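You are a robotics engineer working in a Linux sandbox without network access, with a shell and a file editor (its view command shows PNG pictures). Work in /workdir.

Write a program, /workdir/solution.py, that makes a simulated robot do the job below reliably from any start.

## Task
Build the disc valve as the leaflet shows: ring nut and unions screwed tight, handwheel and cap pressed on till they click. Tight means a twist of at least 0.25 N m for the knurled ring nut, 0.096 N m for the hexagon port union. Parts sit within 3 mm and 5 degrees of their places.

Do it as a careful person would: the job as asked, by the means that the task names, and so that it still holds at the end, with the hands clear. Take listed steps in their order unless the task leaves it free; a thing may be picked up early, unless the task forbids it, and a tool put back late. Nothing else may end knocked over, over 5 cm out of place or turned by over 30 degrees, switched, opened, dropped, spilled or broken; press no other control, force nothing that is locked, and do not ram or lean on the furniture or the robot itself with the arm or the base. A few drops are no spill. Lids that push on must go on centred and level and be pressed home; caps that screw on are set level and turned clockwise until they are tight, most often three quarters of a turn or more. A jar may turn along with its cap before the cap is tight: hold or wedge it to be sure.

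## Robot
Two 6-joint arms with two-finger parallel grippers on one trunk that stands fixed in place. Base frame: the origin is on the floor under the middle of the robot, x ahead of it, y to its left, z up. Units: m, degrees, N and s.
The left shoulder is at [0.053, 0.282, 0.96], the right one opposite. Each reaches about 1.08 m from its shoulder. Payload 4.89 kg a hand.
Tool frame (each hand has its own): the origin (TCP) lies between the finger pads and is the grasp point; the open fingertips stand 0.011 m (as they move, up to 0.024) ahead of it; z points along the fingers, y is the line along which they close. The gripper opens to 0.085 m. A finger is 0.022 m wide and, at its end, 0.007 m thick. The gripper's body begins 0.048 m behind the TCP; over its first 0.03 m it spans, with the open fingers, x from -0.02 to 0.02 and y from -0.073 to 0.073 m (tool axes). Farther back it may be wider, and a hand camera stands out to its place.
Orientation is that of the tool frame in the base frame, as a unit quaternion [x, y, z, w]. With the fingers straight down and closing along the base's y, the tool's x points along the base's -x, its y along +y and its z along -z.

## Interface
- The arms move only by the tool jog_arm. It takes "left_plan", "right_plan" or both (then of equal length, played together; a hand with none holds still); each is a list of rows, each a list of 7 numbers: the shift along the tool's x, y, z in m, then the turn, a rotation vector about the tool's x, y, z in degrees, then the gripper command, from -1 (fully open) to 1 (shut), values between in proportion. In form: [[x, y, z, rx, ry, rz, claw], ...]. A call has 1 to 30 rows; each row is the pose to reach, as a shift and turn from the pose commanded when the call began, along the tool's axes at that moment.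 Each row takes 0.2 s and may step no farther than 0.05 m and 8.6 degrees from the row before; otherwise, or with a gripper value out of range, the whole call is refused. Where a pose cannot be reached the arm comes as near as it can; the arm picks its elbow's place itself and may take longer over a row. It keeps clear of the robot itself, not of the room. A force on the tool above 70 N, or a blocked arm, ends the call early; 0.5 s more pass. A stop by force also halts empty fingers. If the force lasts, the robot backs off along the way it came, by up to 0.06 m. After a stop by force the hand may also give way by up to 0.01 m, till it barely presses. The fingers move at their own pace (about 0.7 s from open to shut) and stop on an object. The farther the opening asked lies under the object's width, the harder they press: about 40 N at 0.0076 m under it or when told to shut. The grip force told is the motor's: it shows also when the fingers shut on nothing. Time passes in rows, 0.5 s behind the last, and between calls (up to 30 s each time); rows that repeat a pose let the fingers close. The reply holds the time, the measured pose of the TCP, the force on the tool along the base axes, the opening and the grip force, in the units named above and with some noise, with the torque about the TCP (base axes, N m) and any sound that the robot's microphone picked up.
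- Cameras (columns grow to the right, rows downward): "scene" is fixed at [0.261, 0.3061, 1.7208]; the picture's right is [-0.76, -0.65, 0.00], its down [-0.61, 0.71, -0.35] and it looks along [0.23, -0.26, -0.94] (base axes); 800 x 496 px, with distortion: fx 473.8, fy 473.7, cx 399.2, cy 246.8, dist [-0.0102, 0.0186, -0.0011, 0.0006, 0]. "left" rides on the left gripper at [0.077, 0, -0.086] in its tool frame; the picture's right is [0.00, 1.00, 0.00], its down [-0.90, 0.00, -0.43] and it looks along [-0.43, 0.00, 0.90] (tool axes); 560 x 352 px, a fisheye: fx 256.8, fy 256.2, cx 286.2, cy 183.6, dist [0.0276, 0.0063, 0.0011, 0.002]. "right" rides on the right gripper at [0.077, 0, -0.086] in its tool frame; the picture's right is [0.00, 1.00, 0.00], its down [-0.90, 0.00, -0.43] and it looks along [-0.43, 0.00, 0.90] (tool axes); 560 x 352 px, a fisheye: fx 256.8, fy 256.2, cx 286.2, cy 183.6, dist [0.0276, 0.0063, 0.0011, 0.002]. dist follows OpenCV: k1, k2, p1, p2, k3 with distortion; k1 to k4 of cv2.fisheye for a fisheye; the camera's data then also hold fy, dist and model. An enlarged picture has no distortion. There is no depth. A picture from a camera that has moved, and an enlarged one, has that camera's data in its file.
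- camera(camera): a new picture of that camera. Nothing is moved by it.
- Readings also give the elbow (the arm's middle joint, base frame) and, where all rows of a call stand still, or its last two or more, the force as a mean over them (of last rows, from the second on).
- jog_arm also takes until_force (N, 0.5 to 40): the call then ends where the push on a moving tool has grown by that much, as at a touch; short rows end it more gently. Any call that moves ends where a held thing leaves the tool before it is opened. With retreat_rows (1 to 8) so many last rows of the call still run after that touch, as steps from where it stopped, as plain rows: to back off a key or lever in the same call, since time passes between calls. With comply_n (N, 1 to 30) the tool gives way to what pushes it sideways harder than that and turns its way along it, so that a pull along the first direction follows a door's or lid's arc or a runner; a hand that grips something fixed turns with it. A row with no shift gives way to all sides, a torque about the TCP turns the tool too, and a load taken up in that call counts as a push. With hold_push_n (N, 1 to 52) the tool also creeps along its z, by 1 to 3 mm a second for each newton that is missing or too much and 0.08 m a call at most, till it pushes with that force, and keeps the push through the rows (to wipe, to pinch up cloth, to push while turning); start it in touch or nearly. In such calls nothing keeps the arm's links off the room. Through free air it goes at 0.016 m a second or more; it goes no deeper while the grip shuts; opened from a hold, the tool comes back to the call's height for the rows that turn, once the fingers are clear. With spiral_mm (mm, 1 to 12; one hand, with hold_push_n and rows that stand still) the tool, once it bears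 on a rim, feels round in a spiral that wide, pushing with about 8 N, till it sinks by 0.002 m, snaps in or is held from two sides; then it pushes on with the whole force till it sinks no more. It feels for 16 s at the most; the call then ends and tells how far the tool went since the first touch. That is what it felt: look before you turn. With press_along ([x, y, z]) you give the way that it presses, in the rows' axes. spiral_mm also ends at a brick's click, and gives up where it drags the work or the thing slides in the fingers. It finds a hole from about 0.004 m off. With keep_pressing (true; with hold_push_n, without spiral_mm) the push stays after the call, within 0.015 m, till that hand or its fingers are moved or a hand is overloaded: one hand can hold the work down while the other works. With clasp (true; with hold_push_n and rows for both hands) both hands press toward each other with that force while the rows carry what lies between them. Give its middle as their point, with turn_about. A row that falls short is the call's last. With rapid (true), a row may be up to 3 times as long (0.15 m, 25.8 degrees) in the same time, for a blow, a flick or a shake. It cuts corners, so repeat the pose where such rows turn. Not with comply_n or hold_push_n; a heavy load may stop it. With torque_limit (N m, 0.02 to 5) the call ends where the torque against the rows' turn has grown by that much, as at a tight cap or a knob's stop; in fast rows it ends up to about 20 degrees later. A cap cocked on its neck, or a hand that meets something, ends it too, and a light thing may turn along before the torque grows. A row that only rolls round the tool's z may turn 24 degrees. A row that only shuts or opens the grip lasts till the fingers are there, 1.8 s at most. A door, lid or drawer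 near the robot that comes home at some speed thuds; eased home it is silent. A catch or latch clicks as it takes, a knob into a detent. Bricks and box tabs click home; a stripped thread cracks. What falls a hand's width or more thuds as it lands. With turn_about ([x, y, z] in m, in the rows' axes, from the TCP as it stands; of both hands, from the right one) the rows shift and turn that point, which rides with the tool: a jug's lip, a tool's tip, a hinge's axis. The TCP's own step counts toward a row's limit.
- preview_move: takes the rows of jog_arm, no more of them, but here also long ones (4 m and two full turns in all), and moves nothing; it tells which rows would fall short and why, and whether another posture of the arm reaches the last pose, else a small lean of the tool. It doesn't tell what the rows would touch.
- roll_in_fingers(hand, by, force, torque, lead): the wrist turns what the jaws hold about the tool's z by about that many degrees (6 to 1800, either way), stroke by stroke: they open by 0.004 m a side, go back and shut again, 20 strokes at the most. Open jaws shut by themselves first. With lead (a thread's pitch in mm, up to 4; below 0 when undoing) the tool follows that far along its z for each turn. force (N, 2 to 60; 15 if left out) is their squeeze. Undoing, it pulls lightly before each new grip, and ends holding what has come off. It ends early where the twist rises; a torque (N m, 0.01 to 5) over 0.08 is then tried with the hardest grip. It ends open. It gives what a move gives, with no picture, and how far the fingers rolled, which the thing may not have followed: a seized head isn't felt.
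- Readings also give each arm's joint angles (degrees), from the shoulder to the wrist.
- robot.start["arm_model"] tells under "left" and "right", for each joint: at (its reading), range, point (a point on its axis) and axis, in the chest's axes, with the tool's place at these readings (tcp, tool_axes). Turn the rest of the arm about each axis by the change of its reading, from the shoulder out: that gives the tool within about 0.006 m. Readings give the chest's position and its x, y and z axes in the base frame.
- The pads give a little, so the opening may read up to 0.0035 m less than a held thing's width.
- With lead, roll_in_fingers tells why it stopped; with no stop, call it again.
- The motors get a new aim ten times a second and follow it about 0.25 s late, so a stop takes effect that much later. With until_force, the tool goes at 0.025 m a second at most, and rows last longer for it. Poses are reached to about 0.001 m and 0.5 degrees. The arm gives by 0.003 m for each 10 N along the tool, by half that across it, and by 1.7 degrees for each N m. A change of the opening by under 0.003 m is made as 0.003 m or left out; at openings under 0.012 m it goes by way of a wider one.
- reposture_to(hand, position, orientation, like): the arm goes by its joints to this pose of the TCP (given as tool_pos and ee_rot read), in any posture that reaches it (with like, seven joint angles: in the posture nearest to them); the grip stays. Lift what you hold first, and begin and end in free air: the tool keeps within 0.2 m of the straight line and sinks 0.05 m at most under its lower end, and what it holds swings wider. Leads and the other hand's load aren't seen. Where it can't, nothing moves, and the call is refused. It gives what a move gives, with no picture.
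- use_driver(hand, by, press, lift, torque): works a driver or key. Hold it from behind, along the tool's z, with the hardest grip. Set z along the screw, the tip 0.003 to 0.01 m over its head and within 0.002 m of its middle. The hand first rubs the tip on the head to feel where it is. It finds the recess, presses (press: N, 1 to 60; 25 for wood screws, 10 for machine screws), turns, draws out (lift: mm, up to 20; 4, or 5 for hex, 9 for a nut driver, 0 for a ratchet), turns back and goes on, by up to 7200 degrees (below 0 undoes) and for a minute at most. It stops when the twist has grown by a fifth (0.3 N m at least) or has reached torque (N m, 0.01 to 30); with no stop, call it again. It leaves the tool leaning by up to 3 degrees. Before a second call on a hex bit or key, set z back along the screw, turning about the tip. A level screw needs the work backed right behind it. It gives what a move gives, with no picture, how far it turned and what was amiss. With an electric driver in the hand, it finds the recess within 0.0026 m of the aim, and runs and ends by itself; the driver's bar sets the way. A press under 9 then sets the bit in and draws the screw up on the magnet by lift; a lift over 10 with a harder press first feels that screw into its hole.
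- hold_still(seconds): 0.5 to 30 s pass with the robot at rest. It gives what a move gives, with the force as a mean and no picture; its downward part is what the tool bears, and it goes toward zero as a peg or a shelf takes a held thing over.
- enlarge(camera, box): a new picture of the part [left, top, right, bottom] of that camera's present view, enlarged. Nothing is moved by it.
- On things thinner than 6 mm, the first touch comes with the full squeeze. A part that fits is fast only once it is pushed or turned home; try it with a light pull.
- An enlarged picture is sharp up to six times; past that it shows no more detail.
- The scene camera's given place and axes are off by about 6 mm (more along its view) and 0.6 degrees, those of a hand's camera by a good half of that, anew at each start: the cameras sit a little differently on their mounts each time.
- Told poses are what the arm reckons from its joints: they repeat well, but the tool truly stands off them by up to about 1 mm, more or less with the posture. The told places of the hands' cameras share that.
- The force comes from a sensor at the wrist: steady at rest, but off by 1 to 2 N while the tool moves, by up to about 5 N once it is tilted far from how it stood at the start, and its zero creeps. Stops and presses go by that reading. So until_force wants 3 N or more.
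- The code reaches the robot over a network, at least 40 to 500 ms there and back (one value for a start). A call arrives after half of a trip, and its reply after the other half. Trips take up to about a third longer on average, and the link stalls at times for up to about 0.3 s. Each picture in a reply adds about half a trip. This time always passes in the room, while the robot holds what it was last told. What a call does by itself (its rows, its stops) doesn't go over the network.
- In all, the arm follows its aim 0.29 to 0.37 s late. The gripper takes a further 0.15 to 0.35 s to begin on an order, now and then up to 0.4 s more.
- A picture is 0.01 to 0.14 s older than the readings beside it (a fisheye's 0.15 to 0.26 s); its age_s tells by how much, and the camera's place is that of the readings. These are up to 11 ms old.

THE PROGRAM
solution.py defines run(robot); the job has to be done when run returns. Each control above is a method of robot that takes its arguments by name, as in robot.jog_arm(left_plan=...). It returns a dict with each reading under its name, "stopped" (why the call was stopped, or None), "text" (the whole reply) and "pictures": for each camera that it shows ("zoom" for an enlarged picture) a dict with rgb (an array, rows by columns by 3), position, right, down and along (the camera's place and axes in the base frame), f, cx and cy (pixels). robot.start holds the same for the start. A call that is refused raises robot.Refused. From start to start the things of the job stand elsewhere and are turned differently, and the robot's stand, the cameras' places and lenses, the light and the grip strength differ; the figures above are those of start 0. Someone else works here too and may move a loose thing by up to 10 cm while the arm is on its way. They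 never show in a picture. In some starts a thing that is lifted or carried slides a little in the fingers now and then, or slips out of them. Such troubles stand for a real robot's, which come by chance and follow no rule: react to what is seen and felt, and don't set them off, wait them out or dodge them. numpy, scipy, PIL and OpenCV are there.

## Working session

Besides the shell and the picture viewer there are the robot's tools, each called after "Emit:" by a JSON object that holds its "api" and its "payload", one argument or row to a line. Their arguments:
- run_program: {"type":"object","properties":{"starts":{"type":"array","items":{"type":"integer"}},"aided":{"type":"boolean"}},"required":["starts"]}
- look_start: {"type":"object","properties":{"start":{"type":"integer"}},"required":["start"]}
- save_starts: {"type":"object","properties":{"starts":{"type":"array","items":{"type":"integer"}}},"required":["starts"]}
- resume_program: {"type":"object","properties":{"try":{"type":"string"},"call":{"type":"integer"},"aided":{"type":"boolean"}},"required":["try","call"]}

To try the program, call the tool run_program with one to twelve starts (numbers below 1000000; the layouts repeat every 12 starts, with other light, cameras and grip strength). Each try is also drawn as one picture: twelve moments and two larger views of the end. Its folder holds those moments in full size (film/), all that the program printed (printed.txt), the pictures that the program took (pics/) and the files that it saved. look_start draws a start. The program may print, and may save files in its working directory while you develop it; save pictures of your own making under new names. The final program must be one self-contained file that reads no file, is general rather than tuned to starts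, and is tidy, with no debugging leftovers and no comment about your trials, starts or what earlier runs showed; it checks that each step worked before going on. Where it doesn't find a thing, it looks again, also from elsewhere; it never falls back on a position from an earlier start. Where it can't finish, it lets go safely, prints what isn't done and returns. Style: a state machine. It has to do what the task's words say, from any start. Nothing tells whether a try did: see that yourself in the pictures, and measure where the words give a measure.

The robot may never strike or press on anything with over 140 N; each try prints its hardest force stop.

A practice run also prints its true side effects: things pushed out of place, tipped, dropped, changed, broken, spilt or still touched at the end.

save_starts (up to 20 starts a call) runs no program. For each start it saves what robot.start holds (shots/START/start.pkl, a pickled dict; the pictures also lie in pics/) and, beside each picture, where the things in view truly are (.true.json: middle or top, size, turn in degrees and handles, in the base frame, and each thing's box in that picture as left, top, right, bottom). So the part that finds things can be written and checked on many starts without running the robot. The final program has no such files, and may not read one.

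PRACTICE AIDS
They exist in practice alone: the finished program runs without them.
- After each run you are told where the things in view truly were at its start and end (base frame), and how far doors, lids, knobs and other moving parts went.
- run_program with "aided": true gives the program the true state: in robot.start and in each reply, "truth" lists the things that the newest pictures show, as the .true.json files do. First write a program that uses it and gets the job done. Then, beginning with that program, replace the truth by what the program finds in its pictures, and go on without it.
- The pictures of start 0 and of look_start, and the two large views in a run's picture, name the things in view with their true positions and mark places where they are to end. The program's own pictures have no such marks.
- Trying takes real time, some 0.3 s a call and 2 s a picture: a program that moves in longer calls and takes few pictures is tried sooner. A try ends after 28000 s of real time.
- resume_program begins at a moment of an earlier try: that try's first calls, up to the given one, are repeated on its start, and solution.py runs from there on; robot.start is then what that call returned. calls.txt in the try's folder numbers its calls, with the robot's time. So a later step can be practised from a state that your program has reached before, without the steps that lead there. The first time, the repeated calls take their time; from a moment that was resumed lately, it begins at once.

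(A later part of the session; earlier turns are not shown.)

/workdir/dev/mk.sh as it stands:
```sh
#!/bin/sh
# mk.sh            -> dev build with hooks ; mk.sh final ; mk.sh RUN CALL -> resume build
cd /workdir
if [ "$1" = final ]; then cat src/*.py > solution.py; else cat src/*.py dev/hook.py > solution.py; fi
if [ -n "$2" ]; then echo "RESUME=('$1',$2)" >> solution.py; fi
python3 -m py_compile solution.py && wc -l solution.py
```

```bash
cd /workdir; cat src/c_shapes.py | sed -n 1,300p
```

```text
# ---------------------------------------------------------------- shapes
# Every shape has a middle, a size (the radius of a ball round it), a signed distance to its
# surface, and the edges that a camera sees of it. Dimensions are given in mm.

def box_depth(points, half):
    """Signed distance to a box round the origin: below 0 inside."""
    q = np.abs(points) - half
    return np.linalg.norm(np.maximum(q, 0), axis=-1) + np.minimum(q.max(-1), 0)


def polyline(corners, spacing):
    """Points and tangents spread along a polyline."""
    corners = np.asarray(corners, float)
    legs = np.diff(corners, axis=0)
    ends = np.concatenate([[0], np.cumsum(np.linalg.norm(legs, axis=1))])
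    count = max(2, round(ends[-1] / spacing))
    at = (np.arange(count) + 0.5) * ends[-1] / count
    leg = np.searchsorted(ends, at) - 1
    tangents = unit(legs[leg])
    return corners[leg] + tangents * (at - ends[leg])[:, None], tangents


def circle(radius, z, spacing, x=0.0, y=0.0):
    t = np.linspace(0, 2 * np.pi, max(12, round(2 * np.pi * radius / spacing)), endpoint=False)
    return (np.stack([x + radius * np.cos(t), y + radius * np.sin(t), z + 0 * t], 1),
            np.stack([-np.sin(t), np.cos(t), 0 * t], 1))


def rectangle(x, y, z, spacing, rounded=0.0):
    """The straight sides of a level rectangle with these half sizes."""
    sides = [([rounded - x, s * y, z], [x - rounded, s * y, z]) for s in (-1, 1)]
    sides += [([s * x, rounded - y, z], [s * x, y - rounded, z]) for s in (-1, 1)]
    return join(polyline(side, spacing) for side in sides)


def join(curves):
    return tuple(np.concatenate(column) for column in zip(*curves))


class Turned:
    """A solid of revolution about z, from the (radius, height) corners of its section."""

    CELL, MARGIN = 0.2 * MM, 40 * MM
    period = 0.0

    def __init__(self, section, spacing=1.6, smooth=()):
        self.section = np.array(section, float) * MM
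        self.spacing = spacing * MM
        self.radius, self.height = self.section.max(0)
        self.middle = np.array([0, 0, self.height / 2])
        self.size = math.hypot(self.radius, self.height / 2)
        rims = [circle(r, z, self.spacing) for r, z in self.section if r > 0]
        self.creases = join(circle(r, z, self.spacing) for k, (r, z) in enumerate(self.section)
                            if r > 0 and k not in smooth)
        pairs = list(zip(self.section, np.roll(self.section, -1, 0)))
        self.walls = [(a[0], polyline([a[1] * UP, b[1] * UP], self.spacing)[0])
                      for a, b in pairs if a[0] == b[0] > 0 and b[1] - a[1] > 3 * MM]
        self.skin = join(rims)[0][::3]
        mask = np.zeros(self.cells(self.section.max(0) + self.MARGIN).astype(int)[::-1], np.uint8)
        cv2.fillPoly(mask, [np.round(self.cells(self.section) * 16).astype(np.int32)], 1, shift=4)
        self.field = (ndimage.distance_transform_edt(1 - mask) - ndimage.distance_transform_edt(mask)
                      + 0.5 + 0.5 * mask) * self.CELL

    def cells(self, radius_height):
        return (radius_height + [0, self.MARGIN]) / self.CELL

    def distance(self, points, inset=0.0):
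        """Signed distance of points in the shape's frame; far away it is a lower bound."""
        column = (np.hypot(points[..., 0], points[..., 1]) + inset) / self.CELL + 0.5
        row = (points[..., 2] + self.MARGIN) / self.CELL + 0.5
        return self.field[np.clip(row, 0, self.field.shape[0] - 1).astype(int),
                          np.minimum(column, self.field.shape[1] - 1).astype(int)]

    def edges(self, eye):
        """Points and tangents of the creases, and of the walls' outlines as seen from the eye."""
        curves = [self.creases]
        for radius, spine in self.walls:
            if radius < math.hypot(eye[0], eye[1]):
                spread = math.degrees(math.acos(radius / math.hypot(eye[0], eye[1])))
                for sign in (-1, 1):
                    foot = radius * level(heading(eye) + sign * spread)
                    curves.append((foot + spine, np.tile(UP, (len(spine), 1))))
        return join(curves)


class Union(Turned):
    """The port union: short thread below the hexagon, long thread above it, corners on x."""

    period, yaw_step = 60.0, 30.0
    FLAT, CORNER = 8.5 * MM, 9.8 * MM

    def __init__(self):
        super().__init__([(4, 0), (5.7, 0), (6.3, 0.6), (6.3, 5.3), (5.6, 5.8), (5.6, 7), (8.5, 7),
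                          (9.8, 7.7), (9.8, 16.3), (8.5, 17), (6.3, 17), (6.3, 26.5), (5.7, 27),
                          (4, 27), (3.5, 26.5), (3.5, 0.5)], 1.0, smooth=(2, 3, 4, 6, 7, 8, 9, 10))
        self.walls = [wall for wall in self.walls if wall[0] < self.FLAT]
        curves = [self.creases]
        across = np.linspace(-1, 1, 7)[:, None]
        for k in range(6):
            corner, out = self.CORNER * level(60 * k), level(60 * k + 30)
            curves.append(polyline([corner + 7.7 * MM * UP, corner + 16.3 * MM * UP], self.spacing))
            side = self.FLAT * out + across * np.cross(UP, out) * self.CORNER / 2
            curves += [polyline(side + (z + sag * across ** 2) * MM * UP, self.spacing)
                       for z, sag in ((7, 0.7), (17, -0.7))]
        self.creases = join(curves)
        self.skin = self.skin[self.distance(self.skin) < 0.5 * MM]

    def distance(self, points):
        flats = np.abs(points @ np.array([level(30), level(90), level(150)]).T).max(-1)
        return np.maximum(super().distance(points), flats - self.FLAT)


class Handwheel(Turned):
    """A drum with twelve lobes, a recess on top and a hole through it."""

    period, yaw_step = 30.0, 10.0

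    def __init__(self):
        super().__init__([(5.6, 0), (21.4, 0), (22, 0.7), (22, 18.3), (21.4, 19), (10.95, 19),
                          (10.15, 18.2), (10.15, 13), (4.6, 13), (4.6, 1)], smooth=(1, 2, 3, 4))
        t = np.linspace(0, 2 * np.pi, 289)
        rim = (self.radius - self.dent(t))[:, None] * np.stack([np.cos(t), np.sin(t), 0 * t], 1)
        self.creases = join([self.creases] + [polyline(rim + z * MM * UP, self.spacing) for z in (0.7, 18.3)])
        self.walls = []

    @staticmethod
    def dent(t):
        return 1.27 * MM * (1 - np.cos(12 * t))

    def distance(self, points):
        outer = np.hypot(points[..., 0], points[..., 1]) > 15 * MM
        return super().distance(points, outer * self.dent(np.arctan2(points[..., 1], points[..., 0])))


class Slab:
    """A box that stands on the plane z = 0, with rings and holes (x, y, radius) on its top."""

    period, yaw_step = 360.0, 4.0

    def __init__(self, length, width, height, rings=(), holes=()):
        self.half = np.array([length, width, height]) * MM / 2
        self.height, self.size = height * MM, norm(self.half)
        self.middle = self.half * UP
        self.holes = np.reshape(holes, (-1, 3)) * MM
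        outline = [rectangle(*self.half[:2], z, 4 * MM, 5 * MM) for z in (0, self.height)]
        self.skin = join(outline)[0]
        self.creases = join(outline + [circle(r * MM, self.height, 4 * MM, x * MM, y * MM)
                                       for x, y, r in (*rings, *holes)])

    def distance(self, points):
        depth = box_depth(points - self.middle, self.half)
        for x, y, radius in self.holes:
            depth = np.maximum(depth, radius - np.hypot(points[..., 0] - x, points[..., 1] - y))
        return depth

    def edges(self, eye):
        return self.creases


class Case(Slab):
    """The gauge case: a block with two pockets, and an open tray behind it."""

    TRAY, TRAY_HALF = np.array([0, 30, 30]) * MM, np.array([90, 90, 24]) * MM

    def __init__(self):
        super().__init__(192, 252, 26, holes=((-41.7, -93, 11), (22, -93, 25)))
        points, tangents = rectangle(*self.TRAY_HALF[:2], self.height, 4 * MM)
        self.creases = join([self.creases, (points + self.TRAY * [1, 1, 0], tangents)])

    def distance(self, points):
        return np.maximum(super().distance(points), -box_depth(points - self.TRAY, self.TRAY_HALF))


class Body(Slab):
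    """The valve body: a block with a threaded collar round its bore and a port at each end."""

    period, PORT = 180.0, 54 * MM

    def __init__(self):
        super().__init__(132, 50, 24)
        self.collar = Turned([(0, 0), (22.9, 0), (22.9, 24), (22.9, 37.3), (22.1, 38), (19.45, 38),
                              (18.25, 36.8), (18.25, 23.4), (18.25, 16), (0, 16)], 2.0, smooth=(1, 2))
        self.collar.walls = self.collar.walls[1:]
        sides = [(65.4, 24.4, 24), (66, 25, 23.4), (66, 25, 0.6)]
        curves = [rectangle(*np.array(side) * MM, 2.5 * MM, 5 * MM) for side in sides]
        curves += [circle(r * MM, z * MM, 1.6 * MM, x) for r, z in ((7.4, 24), (6.63, 23.2))
                   for x in (-self.PORT, self.PORT)]
        self.creases = join(curves)

    def distance(self, points):
        x, y, z = np.moveaxis(points, -1, 0)
        holes = np.minimum(np.hypot(x, y) - 20 * MM,
                           np.maximum(np.hypot(np.abs(x) - self.PORT, y) - 6.63 * MM, 14 * MM - z))
        block = np.maximum(super().distance(points) + 0.3 * MM, -holes)
        return np.minimum(block, self.collar.distance(points))

    def edges(self, eye):
        return join([self.creases, self.collar.edges(eye)])


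class Leaflet:
    """The card that leans back from its foot on the x axis, and the room behind it."""

    period, yaw_step, middle, size, height = 360.0, 2.0, np.array([0.1, 0.0, 0.0]), 0.5, 0.265
    CARD = Pose(turn([1, 0, 0], 60))

    def __init__(self):
        spacing = 8 * MM
        outline = polyline(np.array([[-210, 90, 0], [-210, 0, 0], [210, 0, 0], [210, 90, 0]]) * MM, 2 * spacing)
        panels = [polyline(np.array(line) * MM, 2 * spacing)
                  for line in ([[-200, 94.5, 0], [200, 94.5, 0]], [[51, 7, 0], [51, 94, 0]])]
        plan, tangents = join([rectangle(68.7 * MM, 25.8 * MM, 0, spacing), circle(27.5 * MM, 0, spacing),
                               circle(12.2 * MM, 0, spacing)])
        points, tangents = join([outline, *panels, (plan + [126.7 * MM, 45.3 * MM, 0], tangents)])
        self.creases = self.CARD @ points, self.CARD @ tangents
        self.skin = self.CARD @ (np.array([[x, y, 0] for x in (-210, 210) for y in (0, 306)]) * MM)

    def distance(self, points):
        x, y, z = np.moveaxis(points, -1, 0)
        return np.maximum.reduce([points @ self.CARD.z, np.abs(x) - 0.21, z - 0.265, y - 0.2])

    def edges(self, eye):
        return self.creases if angle(eye, self.CARD.z) < 75 else [column[:0] for column in self.creases]


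class Balls:
    """The links of an arm that stands still."""

    def __init__(self, centres, radii):
        self.centres, self.radii = centres, radii
        self.middle = centres.mean(0)
        self.size = (np.linalg.norm(centres - self.middle, axis=1) + radii).max()

    def distance(self, points):
        return (np.linalg.norm(points[..., None, :] - self.centres, axis=-1) - self.radii).min(-1)


def tip_reach(opening):
    """How far the fingertips stand ahead of the TCP at this opening."""
    return math.sqrt(0.0575 ** 2 - (opening / 2 - 0.0055) ** 2) - 0.033


class Gripper:
    """The hand at one opening, as boxes in the tool frame.

    skin holds points on their faces, and margins how much room each of these points wants.
    """

    middle, size = np.array([0.02, 0, -0.07]), 0.12

    def __init__(self, opening):
        g, t = opening / 2 / MM, tip_reach(opening) / MM
        swing = math.atan2(t + 33, g - 5.5) - math.atan2(44, 37) - 0.13
        crank = (30.6 + 32 * math.cos(swing), -83.5 + 32 * math.sin(swing))
        finger = [((g + 3.75, t), (g + 3.75, t - 40), 22, 7.5, 4, 0),
                  ((g + 11, t - 6.5), (g + 11, t - 45), 22, 7, 6, 0),
                  ((g + 1, t - 47), (g + 32, t - 51), 30, 14, 8, 1),
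                  ((g + 7.5, t - 44.5), (13, -82), 40, 14, 10, 2),
                  ((g + 25.5, t - 47), (crank[0] + 2, crank[1] - 7), 27, 15, 9, 2),
                  ((30.6, -83.5), crank, 27, 18, 12, 3)]
        self.boxes, self.skin, self.margins = [], np.zeros((0, 3)), np.zeros(0)
        for start, end, width, thickness, spacing, margin in finger:
            for mirror in (-1, 1):
                a, b = (np.array([0, mirror * y, z]) for y, z in (start, end))
                self.add(turn_onto(UP, a - b), (a + b) / 2, [width, thickness, norm(a - b)], spacing, margin)
        for centre, sizes, tilt in (((0, 0, -70), (34, 50, 44), 0), ((0, 0, -128), (76, 80, 80), 0),
                                    ((-45, 0, -102), (22, 34, 46), 0), ((81, 0, -99), (26, 30, 30), -25.5),
                                    ((54, 0, -114), (40, 20, 10), -25.5)):
            self.add(turn([0, 1, 0], tilt), np.array(centre), sizes, 12, 5)

    def add(self, R, centre, sizes, spacing, margin):
        frame, half = Pose(R, centre * MM), np.array(sizes) * MM / 2
        lines = [np.linspace(-1, 1, math.ceil(size / spacing) + 1) for size in sizes]
        grid = np.stack(np.meshgrid(*lines), -1).reshape(-1, 3)
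        points = frame @ (grid[np.abs(grid).max(1) == 1] * half)
        self.boxes.append((frame.inv, half))
        self.skin = np.vstack([self.skin, points])
        self.margins = np.append(self.margins, np.full(len(points), margin * MM))

    def distance(self, points):
        return np.min([box_depth(inverse @ points, half) for inverse, half in self.boxes], axis=0)


@functools.lru_cache(maxsize=None)
def gripper_of(half_millimetres):
    return Gripper(half_millimetres * MM / 2)


def gripper(opening):
    return gripper_of(round(2 * opening / MM))
```

```bash
cd /workdir; dev/mk.sh; awk 'length>120{print FILENAME": "FNR}' src/*.py
```

```text
2203 solution.py
```

Emit:
{"api": "run_program", "payload": {
  "starts": [15,17,25,12,29,30,32,35],
  "aided": true
}}

```text
start 15: the program ran to its end; ended at 1303 s after 646 calls; force stops 0; side effects: none; picture: runs/026_start15/film.png
truly, at the start (base frame, m): blue valve body middle [0.467, -0.001, 0.759], turned 39.0 degrees; white valve seat middle [0.557, 0.064, 0.745], turned -112.0 degrees; slotted valve spindle middle [0.566, -0.141, 0.781], turned -24.0 degrees; bronze thrust bearing middle [0.523, 0.125, 0.747], turned -38.0 degrees; brass valve bonnet middle [0.614, -0.093, 0.771], turned 148.0 degrees; knurled ring nut middle [0.609, 0.005, 0.763], turned 64.0 degrees; hexagon port union middle [0.446, 0.206, 0.748], turned -161.0 degrees; hexagon port union middle [0.366, 0.096, 0.748], turned -42.0 degrees; red valve handwheel middle [0.513, -0.091, 0.765], turned 61.0 degrees; white handwheel cap middle [0.369, 0.017, 0.748], turned 75.0 degrees; steel plug gauge middle [0.547, 0.229, 0.78], turned 169.0 degrees; steel ring gauge middle [0.619, 0.308, 0.751], turned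 -121.0 degrees; wooden gauge case middle [0.704, 0.136, 0.753], turned -135.0 degrees; black kit board middle [0.587, -0.066, 0.748], turned -135.0 degrees; disc valve leaflet middle [0.778, -0.127, 0.873], turned -135.0 degrees; black kit board middle [0.426, 0.094, 0.748], turned -135.0 degrees
truly, at the end (base frame, m): blue valve body middle [0.467, -0.001, 0.759], turned 36.0 degrees; white valve seat middle [0.467, -0.001, 0.761], turned -70.0 degrees; slotted valve spindle middle [0.467, -0.001, 0.791], turned -34.0 degrees; bronze thrust bearing middle [0.467, -0.001, 0.777], turned -47.0 degrees; brass valve bonnet middle [0.467, -0.001, 0.787], turned 136.0 degrees; knurled ring nut middle [0.467, -0.001, 0.78], turned 88.0 degrees; hexagon port union middle [0.423, -0.032, 0.771], turned 103.0 degrees; hexagon port union middle [0.511, 0.031, 0.771], turned 152.0 degrees; red valve handwheel middle [0.467, -0.001, 0.822], turned 111.0 degrees; white handwheel cap middle [0.467, -0.001, 0.833], turned 156.0 degrees; black kit board middle [0.426, 0.094, 0.748], turned -135.0 degrees; black kit board middle [0.587, -0.066, 0.748], turned -135.0 degrees; steel plug gauge middle [0.547, 0.229, 0.78], turned 169.0 degrees; wooden gauge case middle [0.704, 0.136, 0.753], turned -135.0 degrees; disc valve leaflet middle [0.778, -0.127, 0.873], turned -135.0 degrees; steel ring gauge middle [0.619, 0.308, 0.751], turned -121.0 degrees
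place: the spindle has left the fingers
place: the bonnet does not go in
place: the bonnet does not go in
set_down: the port union has left the fingers
inspect: the handwheel is not where it was
inspect: the cap cannot be grasped where it lies
inspect: the cap cannot be grasped where it lies
survey: there is no free way for the hand
survey: there is no free way for the hand
survey: there is no free way for the hand
survey: there is no free way for the hand
survey: there is no free way for the hand
The valve is built.
clock 1302.9 calls 646 real 2306 rss 463

start 17: the program ran to its end; ended at 966 s after 506 calls; force stops 0; side effects: none; picture: runs/026_start17/film.png
truly, at the start (base frame, m): blue valve body middle [0.401, 0.069, 0.759], turned -136.0 degrees; white valve seat middle [0.591, 0.025, 0.761], turned -25.0 degrees; slotted valve spindle middle [0.495, -0.071, 0.781], turned -24.0 degrees; bronze thrust bearing middle [0.517, 0.144, 0.747], turned -53.0 degrees; brass valve bonnet middle [0.543, -0.023, 0.771], turned 148.0 degrees; knurled ring nut middle [0.538, 0.076, 0.763], turned 64.0 degrees; hexagon port union middle [0.308, 0.185, 0.748], turned 148.0 degrees; hexagon port union middle [0.438, 0.268, 0.748], turned -158.0 degrees; red valve handwheel middle [0.463, 0.019, 0.765], turned 85.0 degrees; white handwheel cap middle [0.473, 0.176, 0.748], turned -98.0 degrees; steel ring gauge middle [0.549, 0.379, 0.751], turned -121.0 degrees; steel plug gauge middle [0.477, 0.3, 0.78], turned 169.0 degrees; wooden gauge case middle [0.634, 0.206, 0.753], turned -135.0 degrees; disc valve leaflet middle [0.707, -0.056, 0.873], turned -135.0 degrees; black kit board middle [0.516, 0.004, 0.748], turned -135.0 degrees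; black kit board middle [0.356, 0.165, 0.748], turned -135.0 degrees
truly, at the end (base frame, m): blue valve body middle [0.405, 0.067, 0.759], turned -142.0 degrees; white valve seat middle [0.404, 0.067, 0.761], turned -95.0 degrees; slotted valve spindle middle [0.405, 0.067, 0.791], turned -34.0 degrees; bronze thrust bearing middle [0.405, 0.067, 0.777], turned -7.0 degrees; brass valve bonnet middle [0.405, 0.067, 0.787], turned 147.0 degrees; knurled ring nut middle [0.405, 0.067, 0.78], turned -160.0 degrees; hexagon port union middle [0.362, 0.034, 0.771], turned -156.0 degrees; hexagon port union middle [0.447, 0.101, 0.771], turned 41.0 degrees; red valve handwheel middle [0.405, 0.067, 0.822], turned 83.0 degrees; white handwheel cap middle [0.405, 0.068, 0.834], turned -106.0 degrees; black kit board middle [0.356, 0.165, 0.748], turned -135.0 degrees; black kit board middle [0.516, 0.004, 0.748], turned -135.0 degrees; steel plug gauge middle [0.477, 0.3, 0.78], turned 169.0 degrees; wooden gauge case middle [0.634, 0.206, 0.753], turned -135.0 degrees; disc valve leaflet middle [0.707, -0.056, 0.873], turned -135.0 degrees; steel ring gauge middle [0.549, 0.379, 0.751], turned -121.0 degrees
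inspect: the port union is not where it was
The valve is built.
clock 965.9 calls 506 real 1735 rss 369

start 25: the program ran to its end; ended at 1068 s after 524 calls; force stops 0; side effects: none; picture: runs/026_start25/film.png
truly, at the start (base frame, m): blue valve body middle [0.492, 0.002, 0.759], turned -134.0 degrees; white valve seat middle [0.662, -0.045, 0.761], turned -25.0 degrees; slotted valve spindle middle [0.566, -0.141, 0.781], turned -24.0 degrees; bronze thrust bearing middle [0.56, -0.044, 0.763], turned -129.0 degrees; brass valve bonnet middle [0.554, 0.11, 0.757], turned -101.0 degrees; knurled ring nut middle [0.609, 0.005, 0.763], turned 64.0 degrees; hexagon port union middle [0.367, 0.005, 0.748], turned -103.0 degrees; hexagon port union middle [0.593, 0.077, 0.748], turned 162.0 degrees; red valve handwheel middle [0.489, -0.093, 0.765], turned -138.0 degrees; white handwheel cap middle [0.348, 0.111, 0.748], turned 160.0 degrees; steel ring gauge middle [0.619, 0.308, 0.751], turned -121.0 degrees; steel plug gauge middle [0.547, 0.229, 0.78], turned 169.0 degrees; wooden gauge case middle [0.704, 0.136, 0.753], turned -135.0 degrees; disc valve leaflet middle [0.778, -0.127, 0.873], turned -135.0 degrees; black kit board middle [0.587, -0.066, 0.748], turned -135.0 degrees; black kit board middle [0.441, 0.09, 0.748], turned -138.0 degrees
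truly, at the end (base frame, m): blue valve body middle [0.487, 0.0, 0.759], turned -144.0 degrees; white valve seat middle [0.487, 0.0, 0.761], turned 13.0 degrees; slotted valve spindle middle [0.487, 0.0, 0.791], turned -36.0 degrees; bronze thrust bearing middle [0.487, 0.0, 0.777], turned -139.0 degrees; brass valve bonnet middle [0.487, 0.0, 0.787], turned -53.0 degrees; knurled ring nut middle [0.487, 0.0, 0.78], turned -94.0 degrees; hexagon port union middle [0.443, -0.032, 0.771], turned -91.0 degrees; hexagon port union middle [0.53, 0.032, 0.771], turned 98.0 degrees; red valve handwheel middle [0.487, 0.0, 0.822], turned -130.0 degrees; white handwheel cap middle [0.487, 0.0, 0.834], turned 167.0 degrees; black kit board middle [0.441, 0.09, 0.748], turned -138.0 degrees; black kit board middle [0.587, -0.066, 0.748], turned -135.0 degrees; steel plug gauge middle [0.547, 0.229, 0.78], turned 169.0 degrees; disc valve leaflet middle [0.778, -0.127, 0.873], turned -135.0 degrees; wooden gauge case middle [0.704, 0.136, 0.753], turned -135.0 degrees; steel ring gauge middle [0.619, 0.308, 0.751], turned -121.0 degrees
inspect: the bonnet cannot be grasped where it lies
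The valve is built.
clock 1067.5 calls 524 real 1919 rss 358

start 12: the program ran to its end; ended at 1014 s after 487 calls; force stops 0; side effects: none; picture: runs/026_start12/film.png
truly, at the start (base frame, m): blue valve body middle [0.514, 0.05, 0.759], turned -134.0 degrees; white valve seat middle [0.604, 0.021, 0.761], turned 126.0 degrees; slotted valve spindle middle [0.566, -0.141, 0.781], turned -24.0 degrees; bronze thrust bearing middle [0.423, 0.047, 0.763], turned -79.0 degrees; brass valve bonnet middle [0.614, -0.093, 0.771], turned 148.0 degrees; knurled ring nut middle [0.363, 0.124, 0.747], turned 145.0 degrees; hexagon port union middle [0.431, 0.141, 0.749], turned 135.0 degrees; hexagon port union middle [0.314, 0.056, 0.748], turned 37.0 degrees; red valve handwheel middle [0.484, -0.091, 0.765], turned 135.0 degrees; white handwheel cap middle [0.474, 0.213, 0.748], turned 29.0 degrees; steel plug gauge middle [0.547, 0.229, 0.78], turned 169.0 degrees; disc valve leaflet middle [0.778, -0.127, 0.873], turned -135.0 degrees; wooden gauge case middle [0.704, 0.136, 0.753], turned -135.0 degrees; steel ring gauge middle [0.619, 0.308, 0.751], turned -121.0 degrees; black kit board middle [0.587, -0.066, 0.748], turned -135.0 degrees; black kit board middle [0.434, 0.088, 0.748], turned -135.0 degrees
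truly, at the end (base frame, m): blue valve body middle [0.513, 0.051, 0.759], turned -142.0 degrees; white valve seat middle [0.513, 0.051, 0.761], turned 70.0 degrees; slotted valve spindle middle [0.513, 0.051, 0.791], turned -27.0 degrees; bronze thrust bearing middle [0.513, 0.051, 0.777], turned -85.0 degrees; brass valve bonnet middle [0.513, 0.051, 0.787], turned 134.0 degrees; knurled ring nut middle [0.513, 0.051, 0.78], turned -70.0 degrees; hexagon port union middle [0.471, 0.017, 0.771], turned 27.0 degrees; hexagon port union middle [0.556, 0.084, 0.771], turned -143.0 degrees; red valve handwheel middle [0.513, 0.051, 0.822], turned 143.0 degrees; white handwheel cap middle [0.513, 0.051, 0.834], turned 27.0 degrees; black kit board middle [0.434, 0.088, 0.748], turned -135.0 degrees; steel plug gauge middle [0.547, 0.229, 0.78], turned 169.0 degrees; black kit board middle [0.587, -0.066, 0.748], turned -135.0 degrees; wooden gauge case middle [0.704, 0.136, 0.753], turned -135.0 degrees; disc valve leaflet middle [0.778, -0.127, 0.873], turned -135.0 degrees; steel ring gauge middle [0.619, 0.308, 0.751], turned -121.0 degrees
The valve is built.
clock 1013.8 calls 487 real 1748 rss 341

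start 29: the program ran to its end; ended at 1046 s after 509 calls; force stops 0; side effects: none; picture: runs/026_start29/film.png
truly, at the start (base frame, m): blue valve body middle [0.401, 0.069, 0.759], turned -136.0 degrees; white valve seat middle [0.591, 0.025, 0.761], turned -25.0 degrees; slotted valve spindle middle [0.495, -0.071, 0.781], turned -24.0 degrees; bronze thrust bearing middle [0.517, 0.144, 0.747], turned -53.0 degrees; brass valve bonnet middle [0.543, -0.023, 0.771], turned 148.0 degrees; knurled ring nut middle [0.538, 0.076, 0.763], turned 64.0 degrees; hexagon port union middle [0.308, 0.185, 0.748], turned 148.0 degrees; hexagon port union middle [0.438, 0.268, 0.748], turned -158.0 degrees; red valve handwheel middle [0.463, 0.019, 0.765], turned 85.0 degrees; white handwheel cap middle [0.473, 0.176, 0.748], turned -98.0 degrees; disc valve leaflet middle [0.707, -0.056, 0.873], turned -135.0 degrees; steel plug gauge middle [0.477, 0.3, 0.78], turned 169.0 degrees; steel ring gauge middle [0.549, 0.379, 0.751], turned -121.0 degrees; wooden gauge case middle [0.634, 0.206, 0.753], turned -135.0 degrees; black kit board middle [0.516, 0.004, 0.748], turned -135.0 degrees; black kit board middle [0.356, 0.165, 0.748], turned -135.0 degrees
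truly, at the end (base frame, m): blue valve body middle [0.399, 0.071, 0.759], turned -144.0 degrees; white valve seat middle [0.399, 0.071, 0.761], turned -96.0 degrees; slotted valve spindle middle [0.399, 0.071, 0.791], turned -26.0 degrees; bronze thrust bearing middle [0.399, 0.071, 0.777], turned -1.0 degrees; brass valve bonnet middle [0.399, 0.071, 0.787], turned 133.0 degrees; knurled ring nut middle [0.399, 0.071, 0.78], turned -169.0 degrees; hexagon port union middle [0.356, 0.039, 0.771], turned -151.0 degrees; hexagon port union middle [0.443, 0.103, 0.771], turned -144.0 degrees; red valve handwheel middle [0.399, 0.071, 0.822], turned 81.0 degrees; white handwheel cap middle [0.399, 0.071, 0.833], turned -105.0 degrees; black kit board middle [0.356, 0.165, 0.748], turned -135.0 degrees; black kit board middle [0.516, 0.004, 0.748], turned -135.0 degrees; steel plug gauge middle [0.477, 0.3, 0.78], turned 169.0 degrees; wooden gauge case middle [0.634, 0.206, 0.753], turned -135.0 degrees; disc valve leaflet middle [0.707, -0.056, 0.873], turned -135.0 degrees; steel ring gauge middle [0.549, 0.379, 0.751], turned -121.0 degrees
inspect: the port union is not where it was
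The valve is built.
clock 1046.4 calls 509 real 1856 rss 360

start 30: the program ran to its end; ended at 1017 s after 531 calls; force stops 0; side effects: none; picture: runs/026_start30/film.png
truly, at the start (base frame, m): blue valve body middle [0.464, 0.09, 0.759], turned 47.0 degrees; white valve seat middle [0.632, 0.002, 0.761], turned -25.0 degrees; slotted valve spindle middle [0.536, -0.094, 0.781], turned -24.0 degrees; bronze thrust bearing middle [0.373, 0.212, 0.747], turned 87.0 degrees; brass valve bonnet middle [0.584, -0.046, 0.771], turned 148.0 degrees; knurled ring nut middle [0.578, 0.052, 0.763], turned 65.0 degrees; hexagon port union middle [0.473, 0.238, 0.748], turned 24.0 degrees; hexagon port union middle [0.464, 0.186, 0.75], turned 40.0 degrees; red valve handwheel middle [0.285, 0.105, 0.749], turned -108.0 degrees; white handwheel cap middle [0.335, 0.167, 0.748], turned 47.0 degrees; steel ring gauge middle [0.584, 0.344, 0.751], turned -121.0 degrees; steel plug gauge middle [0.512, 0.264, 0.78], turned 169.0 degrees; wooden gauge case middle [0.669, 0.171, 0.753], turned -135.0 degrees; disc valve leaflet middle [0.742, -0.092, 0.873], turned -135.0 degrees; black kit board middle [0.557, -0.019, 0.748], turned -135.0 degrees; black kit board middle [0.391, 0.129, 0.748], turned -135.0 degrees
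truly, at the end (base frame, m): blue valve body middle [0.464, 0.086, 0.759], turned 43.0 degrees; white valve seat middle [0.464, 0.086, 0.761], turned -85.0 degrees; slotted valve spindle middle [0.464, 0.086, 0.791], turned -22.0 degrees; bronze thrust bearing middle [0.464, 0.087, 0.777], turned 81.0 degrees; brass valve bonnet middle [0.464, 0.086, 0.787], turned 151.0 degrees; knurled ring nut middle [0.464, 0.086, 0.78], turned -142.0 degrees; hexagon port union middle [0.424, 0.049, 0.771], turned 176.0 degrees; hexagon port union middle [0.503, 0.123, 0.771], turned -18.0 degrees; red valve handwheel middle [0.464, 0.086, 0.822], turned -122.0 degrees; white handwheel cap middle [0.464, 0.087, 0.834], turned 45.0 degrees; black kit board middle [0.391, 0.129, 0.748], turned -135.0 degrees; steel plug gauge middle [0.512, 0.264, 0.78], turned 169.0 degrees; black kit board middle [0.557, -0.019, 0.748], turned -135.0 degrees; wooden gauge case middle [0.669, 0.171, 0.753], turned -135.0 degrees; disc valve leaflet middle [0.742, -0.092, 0.873], turned -135.0 degrees; steel ring gauge middle [0.584, 0.344, 0.751], turned -121.0 degrees
pick: the fingers met something above the port union
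inspect: the port union is not where it was
The valve is built.
clock 1017.5 calls 531 real 1834 rss 361

start 32: the program ran to its end; ended at 1150 s after 482 calls; force stops 0; side effects: none; picture: runs/026_start32/film.png
truly, at the start (base frame, m): blue valve body middle [0.505, -0.351, 0.759], turned -179.0 degrees; white valve seat middle [0.614, -0.495, 0.761], turned 5.0 degrees; slotted valve spindle middle [0.45, -0.5, 0.781], turned -69.0 degrees; bronze thrust bearing middle [0.418, -0.274, 0.747], turned 166.0 degrees; brass valve bonnet middle [0.518, -0.5, 0.771], turned 103.0 degrees; knurled ring nut middle [0.584, -0.427, 0.763], turned 19.0 degrees; hexagon port union middle [0.612, -0.288, 0.748], turned 170.0 degrees; hexagon port union middle [0.645, -0.226, 0.748], turned 12.0 degrees; red valve handwheel middle [0.584, -0.216, 0.765], turned 57.0 degrees; white handwheel cap middle [0.473, -0.175, 0.748], turned 108.0 degrees; disc valve leaflet middle [0.61, -0.64, 0.873], turned 180.0 degrees; black kit board middle [0.518, -0.462, 0.748], turned 180.0 degrees; black kit board middle [0.518, -0.235, 0.748], turned -180.0 degrees; steel plug gauge middle [0.699, -0.225, 0.78], turned 124.0 degrees; wooden gauge case middle [0.744, -0.402, 0.753], turned 180.0 degrees
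truly, at the end (base frame, m): blue valve body middle [0.504, -0.349, 0.759], turned 177.0 degrees; white valve seat middle [0.504, -0.349, 0.761], turned 52.0 degrees; slotted valve spindle middle [0.504, -0.349, 0.791], turned -72.0 degrees; bronze thrust bearing middle [0.504, -0.349, 0.777], turned -174.0 degrees; brass valve bonnet middle [0.504, -0.349, 0.787], turned 98.0 degrees; knurled ring nut middle [0.504, -0.349, 0.78], turned 49.0 degrees; hexagon port union middle [0.558, -0.352, 0.771], turned 80.0 degrees; hexagon port union middle [0.45, -0.347, 0.771], turned -146.0 degrees; red valve handwheel middle [0.504, -0.349, 0.822], turned 46.0 degrees; white handwheel cap middle [0.504, -0.35, 0.834], turned 111.0 degrees; black kit board middle [0.518, -0.462, 0.748], turned -180.0 degrees; black kit board middle [0.518, -0.235, 0.748], turned 180.0 degrees; steel plug gauge middle [0.699, -0.225, 0.78], turned 124.0 degrees; disc valve leaflet middle [0.61, -0.64, 0.873], turned 180.0 degrees; wooden gauge case middle [0.744, -0.402, 0.753], turned 180.0 degrees; steel ring gauge middle [0.806, -0.22, 0.751], turned -166.0 degrees
The valve is built.
clock 1149.8 calls 482 real 2050 rss 356

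start 35: the program ran to its end; ended at 1123 s after 486 calls; force stops 0; side effects: none; picture: runs/026_start35/film.png
truly, at the start (base frame, m): blue valve body middle [0.477, 0.027, 0.759], turned 54.0 degrees; white valve seat middle [0.627, -0.08, 0.761], turned -25.0 degrees; slotted valve spindle middle [0.53, -0.177, 0.781], turned -24.0 degrees; bronze thrust bearing middle [0.329, 0.072, 0.747], turned -105.0 degrees; brass valve bonnet middle [0.578, -0.128, 0.771], turned 148.0 degrees; knurled ring nut middle [0.576, -0.017, 0.763], turned -8.0 degrees; hexagon port union middle [0.37, 0.102, 0.748], turned 155.0 degrees; hexagon port union middle [0.402, 0.16, 0.748], turned -55.0 degrees; red valve handwheel middle [0.36, -0.013, 0.765], turned -142.0 degrees; white handwheel cap middle [0.457, 0.183, 0.748], turned -72.0 degrees; steel plug gauge middle [0.512, 0.194, 0.78], turned 169.0 degrees; steel ring gauge middle [0.584, 0.273, 0.751], turned -121.0 degrees; wooden gauge case middle [0.669, 0.101, 0.753], turned -135.0 degrees; disc valve leaflet middle [0.742, -0.162, 0.873], turned -135.0 degrees; black kit board middle [0.552, -0.102, 0.748], turned -135.0 degrees; black kit board middle [0.391, 0.059, 0.748], turned -135.0 degrees
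truly, at the end (base frame, m): blue valve body middle [0.476, 0.026, 0.759], turned 48.0 degrees; white valve seat middle [0.476, 0.026, 0.761], turned -75.0 degrees; slotted valve spindle middle [0.476, 0.026, 0.791], turned -30.0 degrees; bronze thrust bearing middle [0.476, 0.026, 0.777], turned -108.0 degrees; brass valve bonnet middle [0.476, 0.026, 0.787], turned 145.0 degrees; knurled ring nut middle [0.476, 0.026, 0.78], turned 132.0 degrees; hexagon port union middle [0.441, -0.014, 0.771], turned 26.0 degrees; hexagon port union middle [0.512, 0.066, 0.771], turned -145.0 degrees; red valve handwheel middle [0.476, 0.026, 0.822], turned -116.0 degrees; white handwheel cap middle [0.476, 0.026, 0.834], turned -75.0 degrees; black kit board middle [0.391, 0.059, 0.748], turned -135.0 degrees; steel plug gauge middle [0.512, 0.194, 0.78], turned 169.0 degrees; black kit board middle [0.552, -0.102, 0.748], turned -135.0 degrees; wooden gauge case middle [0.669, 0.101, 0.753], turned -135.0 degrees; disc valve leaflet middle [0.742, -0.162, 0.873], turned -135.0 degrees; steel ring gauge middle [0.584, 0.273, 0.751], turned -121.0 degrees
The valve is built.
clock 1122.5 calls 486 real 1893 rss 347
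```

```bash
cd /workdir; grep -v "screw\|twist_to\|bear_down\|  body True\|part True" runs/026_start15/log.txt | cut -c1-210 | sed -n 1,140p
```

```text
   0.0 == find_body seat call 0 real 0 rss 119
   9.5     stock eaflet 79, e body 68, e case 90,  board 72,  board 61, dwheel LOST, bonnet LOST,  gauge LOST, ng nut LOST, seat LOST, pindle LOST, earing LOST,  gauge LOST, cap LOST,  union LOST,  union LOST
   9.5     f001
   9.5 == make_room seat call 6 real 43 rss 166
  25.1 == calibrate seat call 7 real 55 rss 166
  28.0     calibrate 0.76 [-0.5  0.3  0.7] f002
  30.9     calibrate 0.72 [-1.8 -0.8 -0.3] f003
  34.3     calibrate 0.77 [1.  1.6 1.2] f004
  39.5     calibrate 0.79 [2.6 2.1 0.6] f005
  47.3     calibrate 0.80 [-1.9  4.1  0.9] f006
  47.3     mount [ 74.6   1.3 -82.5] [467.6  -1.2 739.5] rms 0.11
  47.3 == survey seat call 17 real 97 rss 167
  56.8     stock eaflet 60, e body 74, e case 87,  board 73,  board 55, dwheel 56, bonnet 61,  gauge 48, ng nut 86, seat 58, pindle 55, earing 55,  gauge 46, cap 62,  union 42,  union 37
  56.8     f007
  56.8 == inspect seat call 27 real 150 rss 350
  78.3     close 0.73 f008 moved [-0.1 -0.2 -1.3] tilt 0 foot 0.1  true d[ 0.2 -0.7 -0.4] tilt 0
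  78.3     plan w36+14 lean 0 fit
  78.3 == pick seat call 31 real 167 rss 350
  81.8     pick 0.76 [-0.2  0.2 -0. ] f009
  85.2     feel False [ 0.3 -0.1  0.5] F [-0.1 -0.3 -0.1]
  87.2 == place seat call 36 real 177 rss 350
  91.1     held True 0.71 f010 [-0.3 -0.   0.1] 0.1 deg w 36.0  true d[ 0.3 -0.2 -0.6] tilt 0
  94.9     feel False [ 0.1  0.3 -0.3] F [-1.3 -1.6 -0.2]
  97.4 == check seat call 43 real 193 rss 350
  98.7 == inspect spindle call 46 real 200 rss 350
 104.2     close 0.61 f014 moved [-0.5  0.1  1.6] tilt 0 foot 8.0  true d[-0.3 -0.6 -0.5] tilt 0
 104.2     plan w12+14 lean 0 fit
 104.2 == pick spindle call 50 real 208 rss 350
 107.7     pick 0.65 [-0.2  0.1  0. ] f015
 111.2     feel False [ 0.2 -0.1 -0.4] F [ 0.4 -0.6  0.1]
 112.8 == place spindle call 55 real 217 rss 350
 116.0    ! jog_arm stopped in row 12 (right hand): the held thing left the tool; the commanded pose is now the measured one
 116.0     short go place [8.7 0.2]
 116.0 TROUBLE the spindle has left the fingers
 116.0 == recover spindle call 56 real 221 rss 350
 120.1 == survey spindle call 59 real 226 rss 350
 129.2     stock eaflet 61, e body 70, e case 88,  board 72,  board 56, dwheel 56, bonnet 61,  gauge 41, ng nut 65, earing 55,  gauge 45, cap 57,  union 41,  union 35, pindle LOST
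 129.2     f016
 129.2 == survey spindle call 69 real 262 rss 350
 157.2     stock eaflet 68, e body 69, e case 91,  board 72,  board 47, dwheel 59, bonnet 63,  gauge 48, ng nut 84, earing 55,  gauge 43, cap 63,  union 44,  union 30, pindle LOST
 157.2     f017
 157.2 == survey spindle call 79 real 318 rss 414
 187.3     stock eaflet 69, e body 69, e case 90,  board 77,  board 46, dwheel 57, bonnet 67,  gauge 48, ng nut 76, earing 56,  gauge LOST, cap 58,  union 35,  union 25, pindle LOST
 187.3     f018
 187.3 == survey spindle call 89 real 368 rss 425
 227.8     stock eaflet 56, e body 68, e case 87,  board 65,  board 60, dwheel 46, bonnet 50,  gauge 45, ng nut 80, earing 61,  gauge 40, cap 68,  union 31,  union 49, pindle 40
 227.8     f019
 227.8 == inspect spindle call 100 real 427 rss 436
 260.9     close 0.55 f020 moved [ 0.3 -0.2  0.3] tilt 62 foot 7.5  true d[-0.1  0.3 -0.7] tilt 63
 260.9     plan w12+14 lean 35 fit
 260.9 == pick spindle call 104 real 464 rss 437
 276.8     pick 0.67 [-0.1 -0.2  0.1] f021
 280.2     feel False [ 0.1 -0.   0.4] F [ 0.7 -0.5 -0.7]
 281.7 == place spindle call 110 real 482 rss 437
 285.5     held True 0.56 f022 [ 0.2  0.2 -0.1] 0.2 deg w 11.5  true d[-0.2 -0.3 -0.7] tilt 0
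 292.2     feel False [0.  0.1 2.2] F [-1.5 -0.8  6.5]
 295.1 == check spindle call 117 real 505 rss 437
 298.4 == inspect bearing call 120 real 512 rss 437
 303.9     close 0.57 f026 moved [ 0.4 -0.1 -1.5] tilt 0 foot -0.4  true d[-0.3 -0.  -0.9] tilt 0
 303.9     plan w17+14 lean 0 fit
 303.9 == pick bearing call 124 real 520 rss 437
 307.2     pick 0.72 [-0.4  0.1  0. ] f027
 310.7     feel False [-0.2  0.4 -0.3] F [0.5 0.2 0.3]
 312.1 == place bearing call 129 real 529 rss 437
 316.2     held True 0.64 f028 [-0.6 -0.1  0.1] 0.1 deg w 16.7  true d[-0.6  0.2 -0.6] tilt 0
 323.1     feel False [ 0.1 -0.1 -0.5] F [-0.2 -0.3 -0.4]
 325.5 == check bearing call 136 real 549 rss 437
 327.9 == inspect bonnet call 139 real 556 rss 437
 333.3     close 0.63 f032 moved [-0.3 -0.3  1. ] tilt 0 foot 16.4  true d[-0.2 -0.7 -0.6] tilt 0
 333.3     plan w24+14 lean 0 fit
 333.3 == pick bonnet call 143 real 563 rss 437
 336.7     pick 0.82 [-0.2 -0.  -0.1] f033
 340.2     feel False [ 0.3  0.  -0.6] F [0.  0.  0.1]
 341.8 == place bonnet call 148 real 571 rss 437
 345.9     held True 0.83 f034 [-0.5 -0.1  0.2] 0.2 deg w 23.6  true d[-0.  -0.1 -0.9] tilt 0
 353.1    ! jog_arm stopped in row 19 (right hand): the force on the tool changed by as much as was asked; the commanded pose now 
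 353.1     feel True [0.1 0.3 4.7] F [-0.3 -0.3 -1.4]
 355.5 == place bonnet call 154 real 592 rss 437
 356.8     held True 0.83 f036 [-0.  -0.  -0.4] 0.2 deg w 23.6  true d[ 0.4  0.1 -0.6] tilt 0
 363.7    ! jog_arm stopped in row 19 (right hand): the force on the tool changed by as much as was asked; the commanded pose now 
 363.7     feel True [0.  0.2 5.3] F [-0.9 -0.6 -0.4]
 366.0 == place bonnet call 160 real 609 rss 437
 367.4     held True 0.82 f038 [-0. -0.  0.] 0.0 deg w 23.6  true d[-0.3 -0.3 -0.3] tilt 1
 374.3     feel False [-0.1  0.4  1.8] F [-1.2 -0.5  3. ]
 377.2 == check bonnet call 167 real 629 rss 437
 379.7 == inspect ring nut call 170 real 635 rss 437
 385.0     close 0.73 f042 moved [ 0.3 -0.1  0.4] tilt 0 foot 15.5  true d[-0.1 -0.3 -0.7] tilt 0
 385.0     plan w54+14 lean 0 fit
 385.0 == pick ring nut call 174 real 642 rss 437
 388.5     pick 0.83 [-0.2  0.   0.2] f043
 392.0     feel False [ 0.2 -0.2 -0.3] F [ 0.1 -0.3  0. ]
 394.0 == place ring nut call 179 real 653 rss 437
 398.0     held True 0.72 f044 [-0.1  0.2  3. ] 0.2 deg w 53.6  true d[ 0.3 -0.2 -0.3] tilt 0
 406.2     feel False [-0.4 -0.1  2. ] F [-1.1 -1.6  5.2]
 419.5     place True yaw -177.7>-113.9 z 62.0 F [ 0.  -0.7  3.2] T 0.070 w 53.6
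 422.4 == check ring nut call 188 real 727 rss 437
 439.6     feel False [-0.2  0.1 -0.3] F [0.2 0.3 0.5]
 457.1     feel False [-0.2  0.2 -0.2] F [ 0.  -0.1  0.2]
 476.0     feel False [0.2 0.1 0.4] F [-0.2 -0.1  0.2]
 484.6    ! jog_arm stopped in row 30 (right hand): the torque grew by the amount asked; the commanded pose is now the measured on
 490.1 == line_up ring nut call 221 real 857 rss 438
 510.3    ! jog_arm stopped in row 5 (left hand): the force on the tool changed by as much as was asked; the commanded pose now li
 510.3     feel True [ 0.2 -0.1  5.3] F [ 0.   0.3 -1.4]
 516.7 == tighten ring nut call 230 real 890 rss 438
 523.3     feel False [-0.3 -0.   0.2] F [0.3 0.4 0.1]
 546.3     short glide <genexpr> [7.9 0.4]
 559.0 == check ring nut call 255 real 1030 rss 438
 562.4 == inspect port union call 258 real 1036 rss 438
 568.1     close 0.52 f056 moved [ 0.7  0.1 -0.2] tilt 90 foot -0.3  true d[-0.5  0.3 -0. ] tilt 90
 568.1     plan w20+14 lean 50 rest tilt 0
 568.1 == pick port union call 262 real 1046 rss 439
 575.0     pick 0.57 [ 0.2 -0.4  0.3] f057
 578.4     feel False [ 0.3 -0.5  0.3] F [ 1.1 -0.8 -1.3]
 579.9 == set_down port union call 267 real 1057 rss 439
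 585.2     held True 0.74 f058 [0.1 0.1 0.6] 0.4 deg w 19.5  true d[ 0.7 -0.1 -0.4] tilt 0
 588.8    ! jog_arm stopped in row 5 (right hand): the force on the tool changed by as much as was asked; the commanded pose now l
 588.8     feel True [0.3 0.5 1.9] F [0.4 0.8 0.7]
 591.9 == inspect port union call 273 real 1071 rss 439
 595.8     close 0.61 f059 moved [-0.1 -0.1  0.1] tilt 0 foot 16.0  true d[-0.3 -0.2  0. ] tilt 0
 595.8     plan w13+14 lean 0 fit
 595.8 == pick port union call 277 real 1077 rss 439
 599.1     pick 0.63 [ 0.3 -0.2  0. ] f060
 602.7     feel False [-0.2 -0.8  0.1] F [-0.1  0.   0.4]
 604.0 == place port union call 282 real 1086 rss 439
 614.7     held True 0.57 f061 [-0.4  0.1 -0.1] 0.2 deg w 12.4  true d[ 0.3 -0.3 -0.7] tilt 0
 618.6     feel False [ 0.2 -0.1  2. ] F [-2.  -1.1  6.3]
 627.5     place True yaw -177.7>-113.6 z 64.3 F [-0.1  0.1  3.5] T 0.022 w 12.4
 629.9 == check port union call 292 real 1132 rss 439
 646.9     feel False [ 0.3  0.1 -0.5] F [0.2 0.2 0.3]
 664.3     feel False [ 0.1  0.3 -0.1] F [0.  0.2 0.6]
 681.2     feel False [-0.  -0.3 -0. ] F [-0.3 -0.4 -0.2]
 699.5     feel False [ 0.3  0.1 -0.5] F [ 0.1 -0.3  0.3]
 709.7    ! jog_arm stopped in row 5 (right hand): the torque grew by the amount asked; the commanded pose is now the measured one
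 715.5 == line_up port union call 334 real 1283 rss 440
 724.3 == tighten port union call 336 real 1291 rss 440
 731.1     feel False [ 0.1 -0.2 -0.3] F [ 0.2 -0.1  0.6]
 762.0 == check port union call 361 real 1386 rss 440
 766.3 == inspect port union call 364 real 1396 rss 440
 772.8     close 0.46 f075 moved [-0.6  0.6  0.4] tilt 90 foot -0.5  true d[ 0.2 -0.3 -0.1] tilt 90
 772.8     plan w27+14 lean 0 rest tilt 90
```

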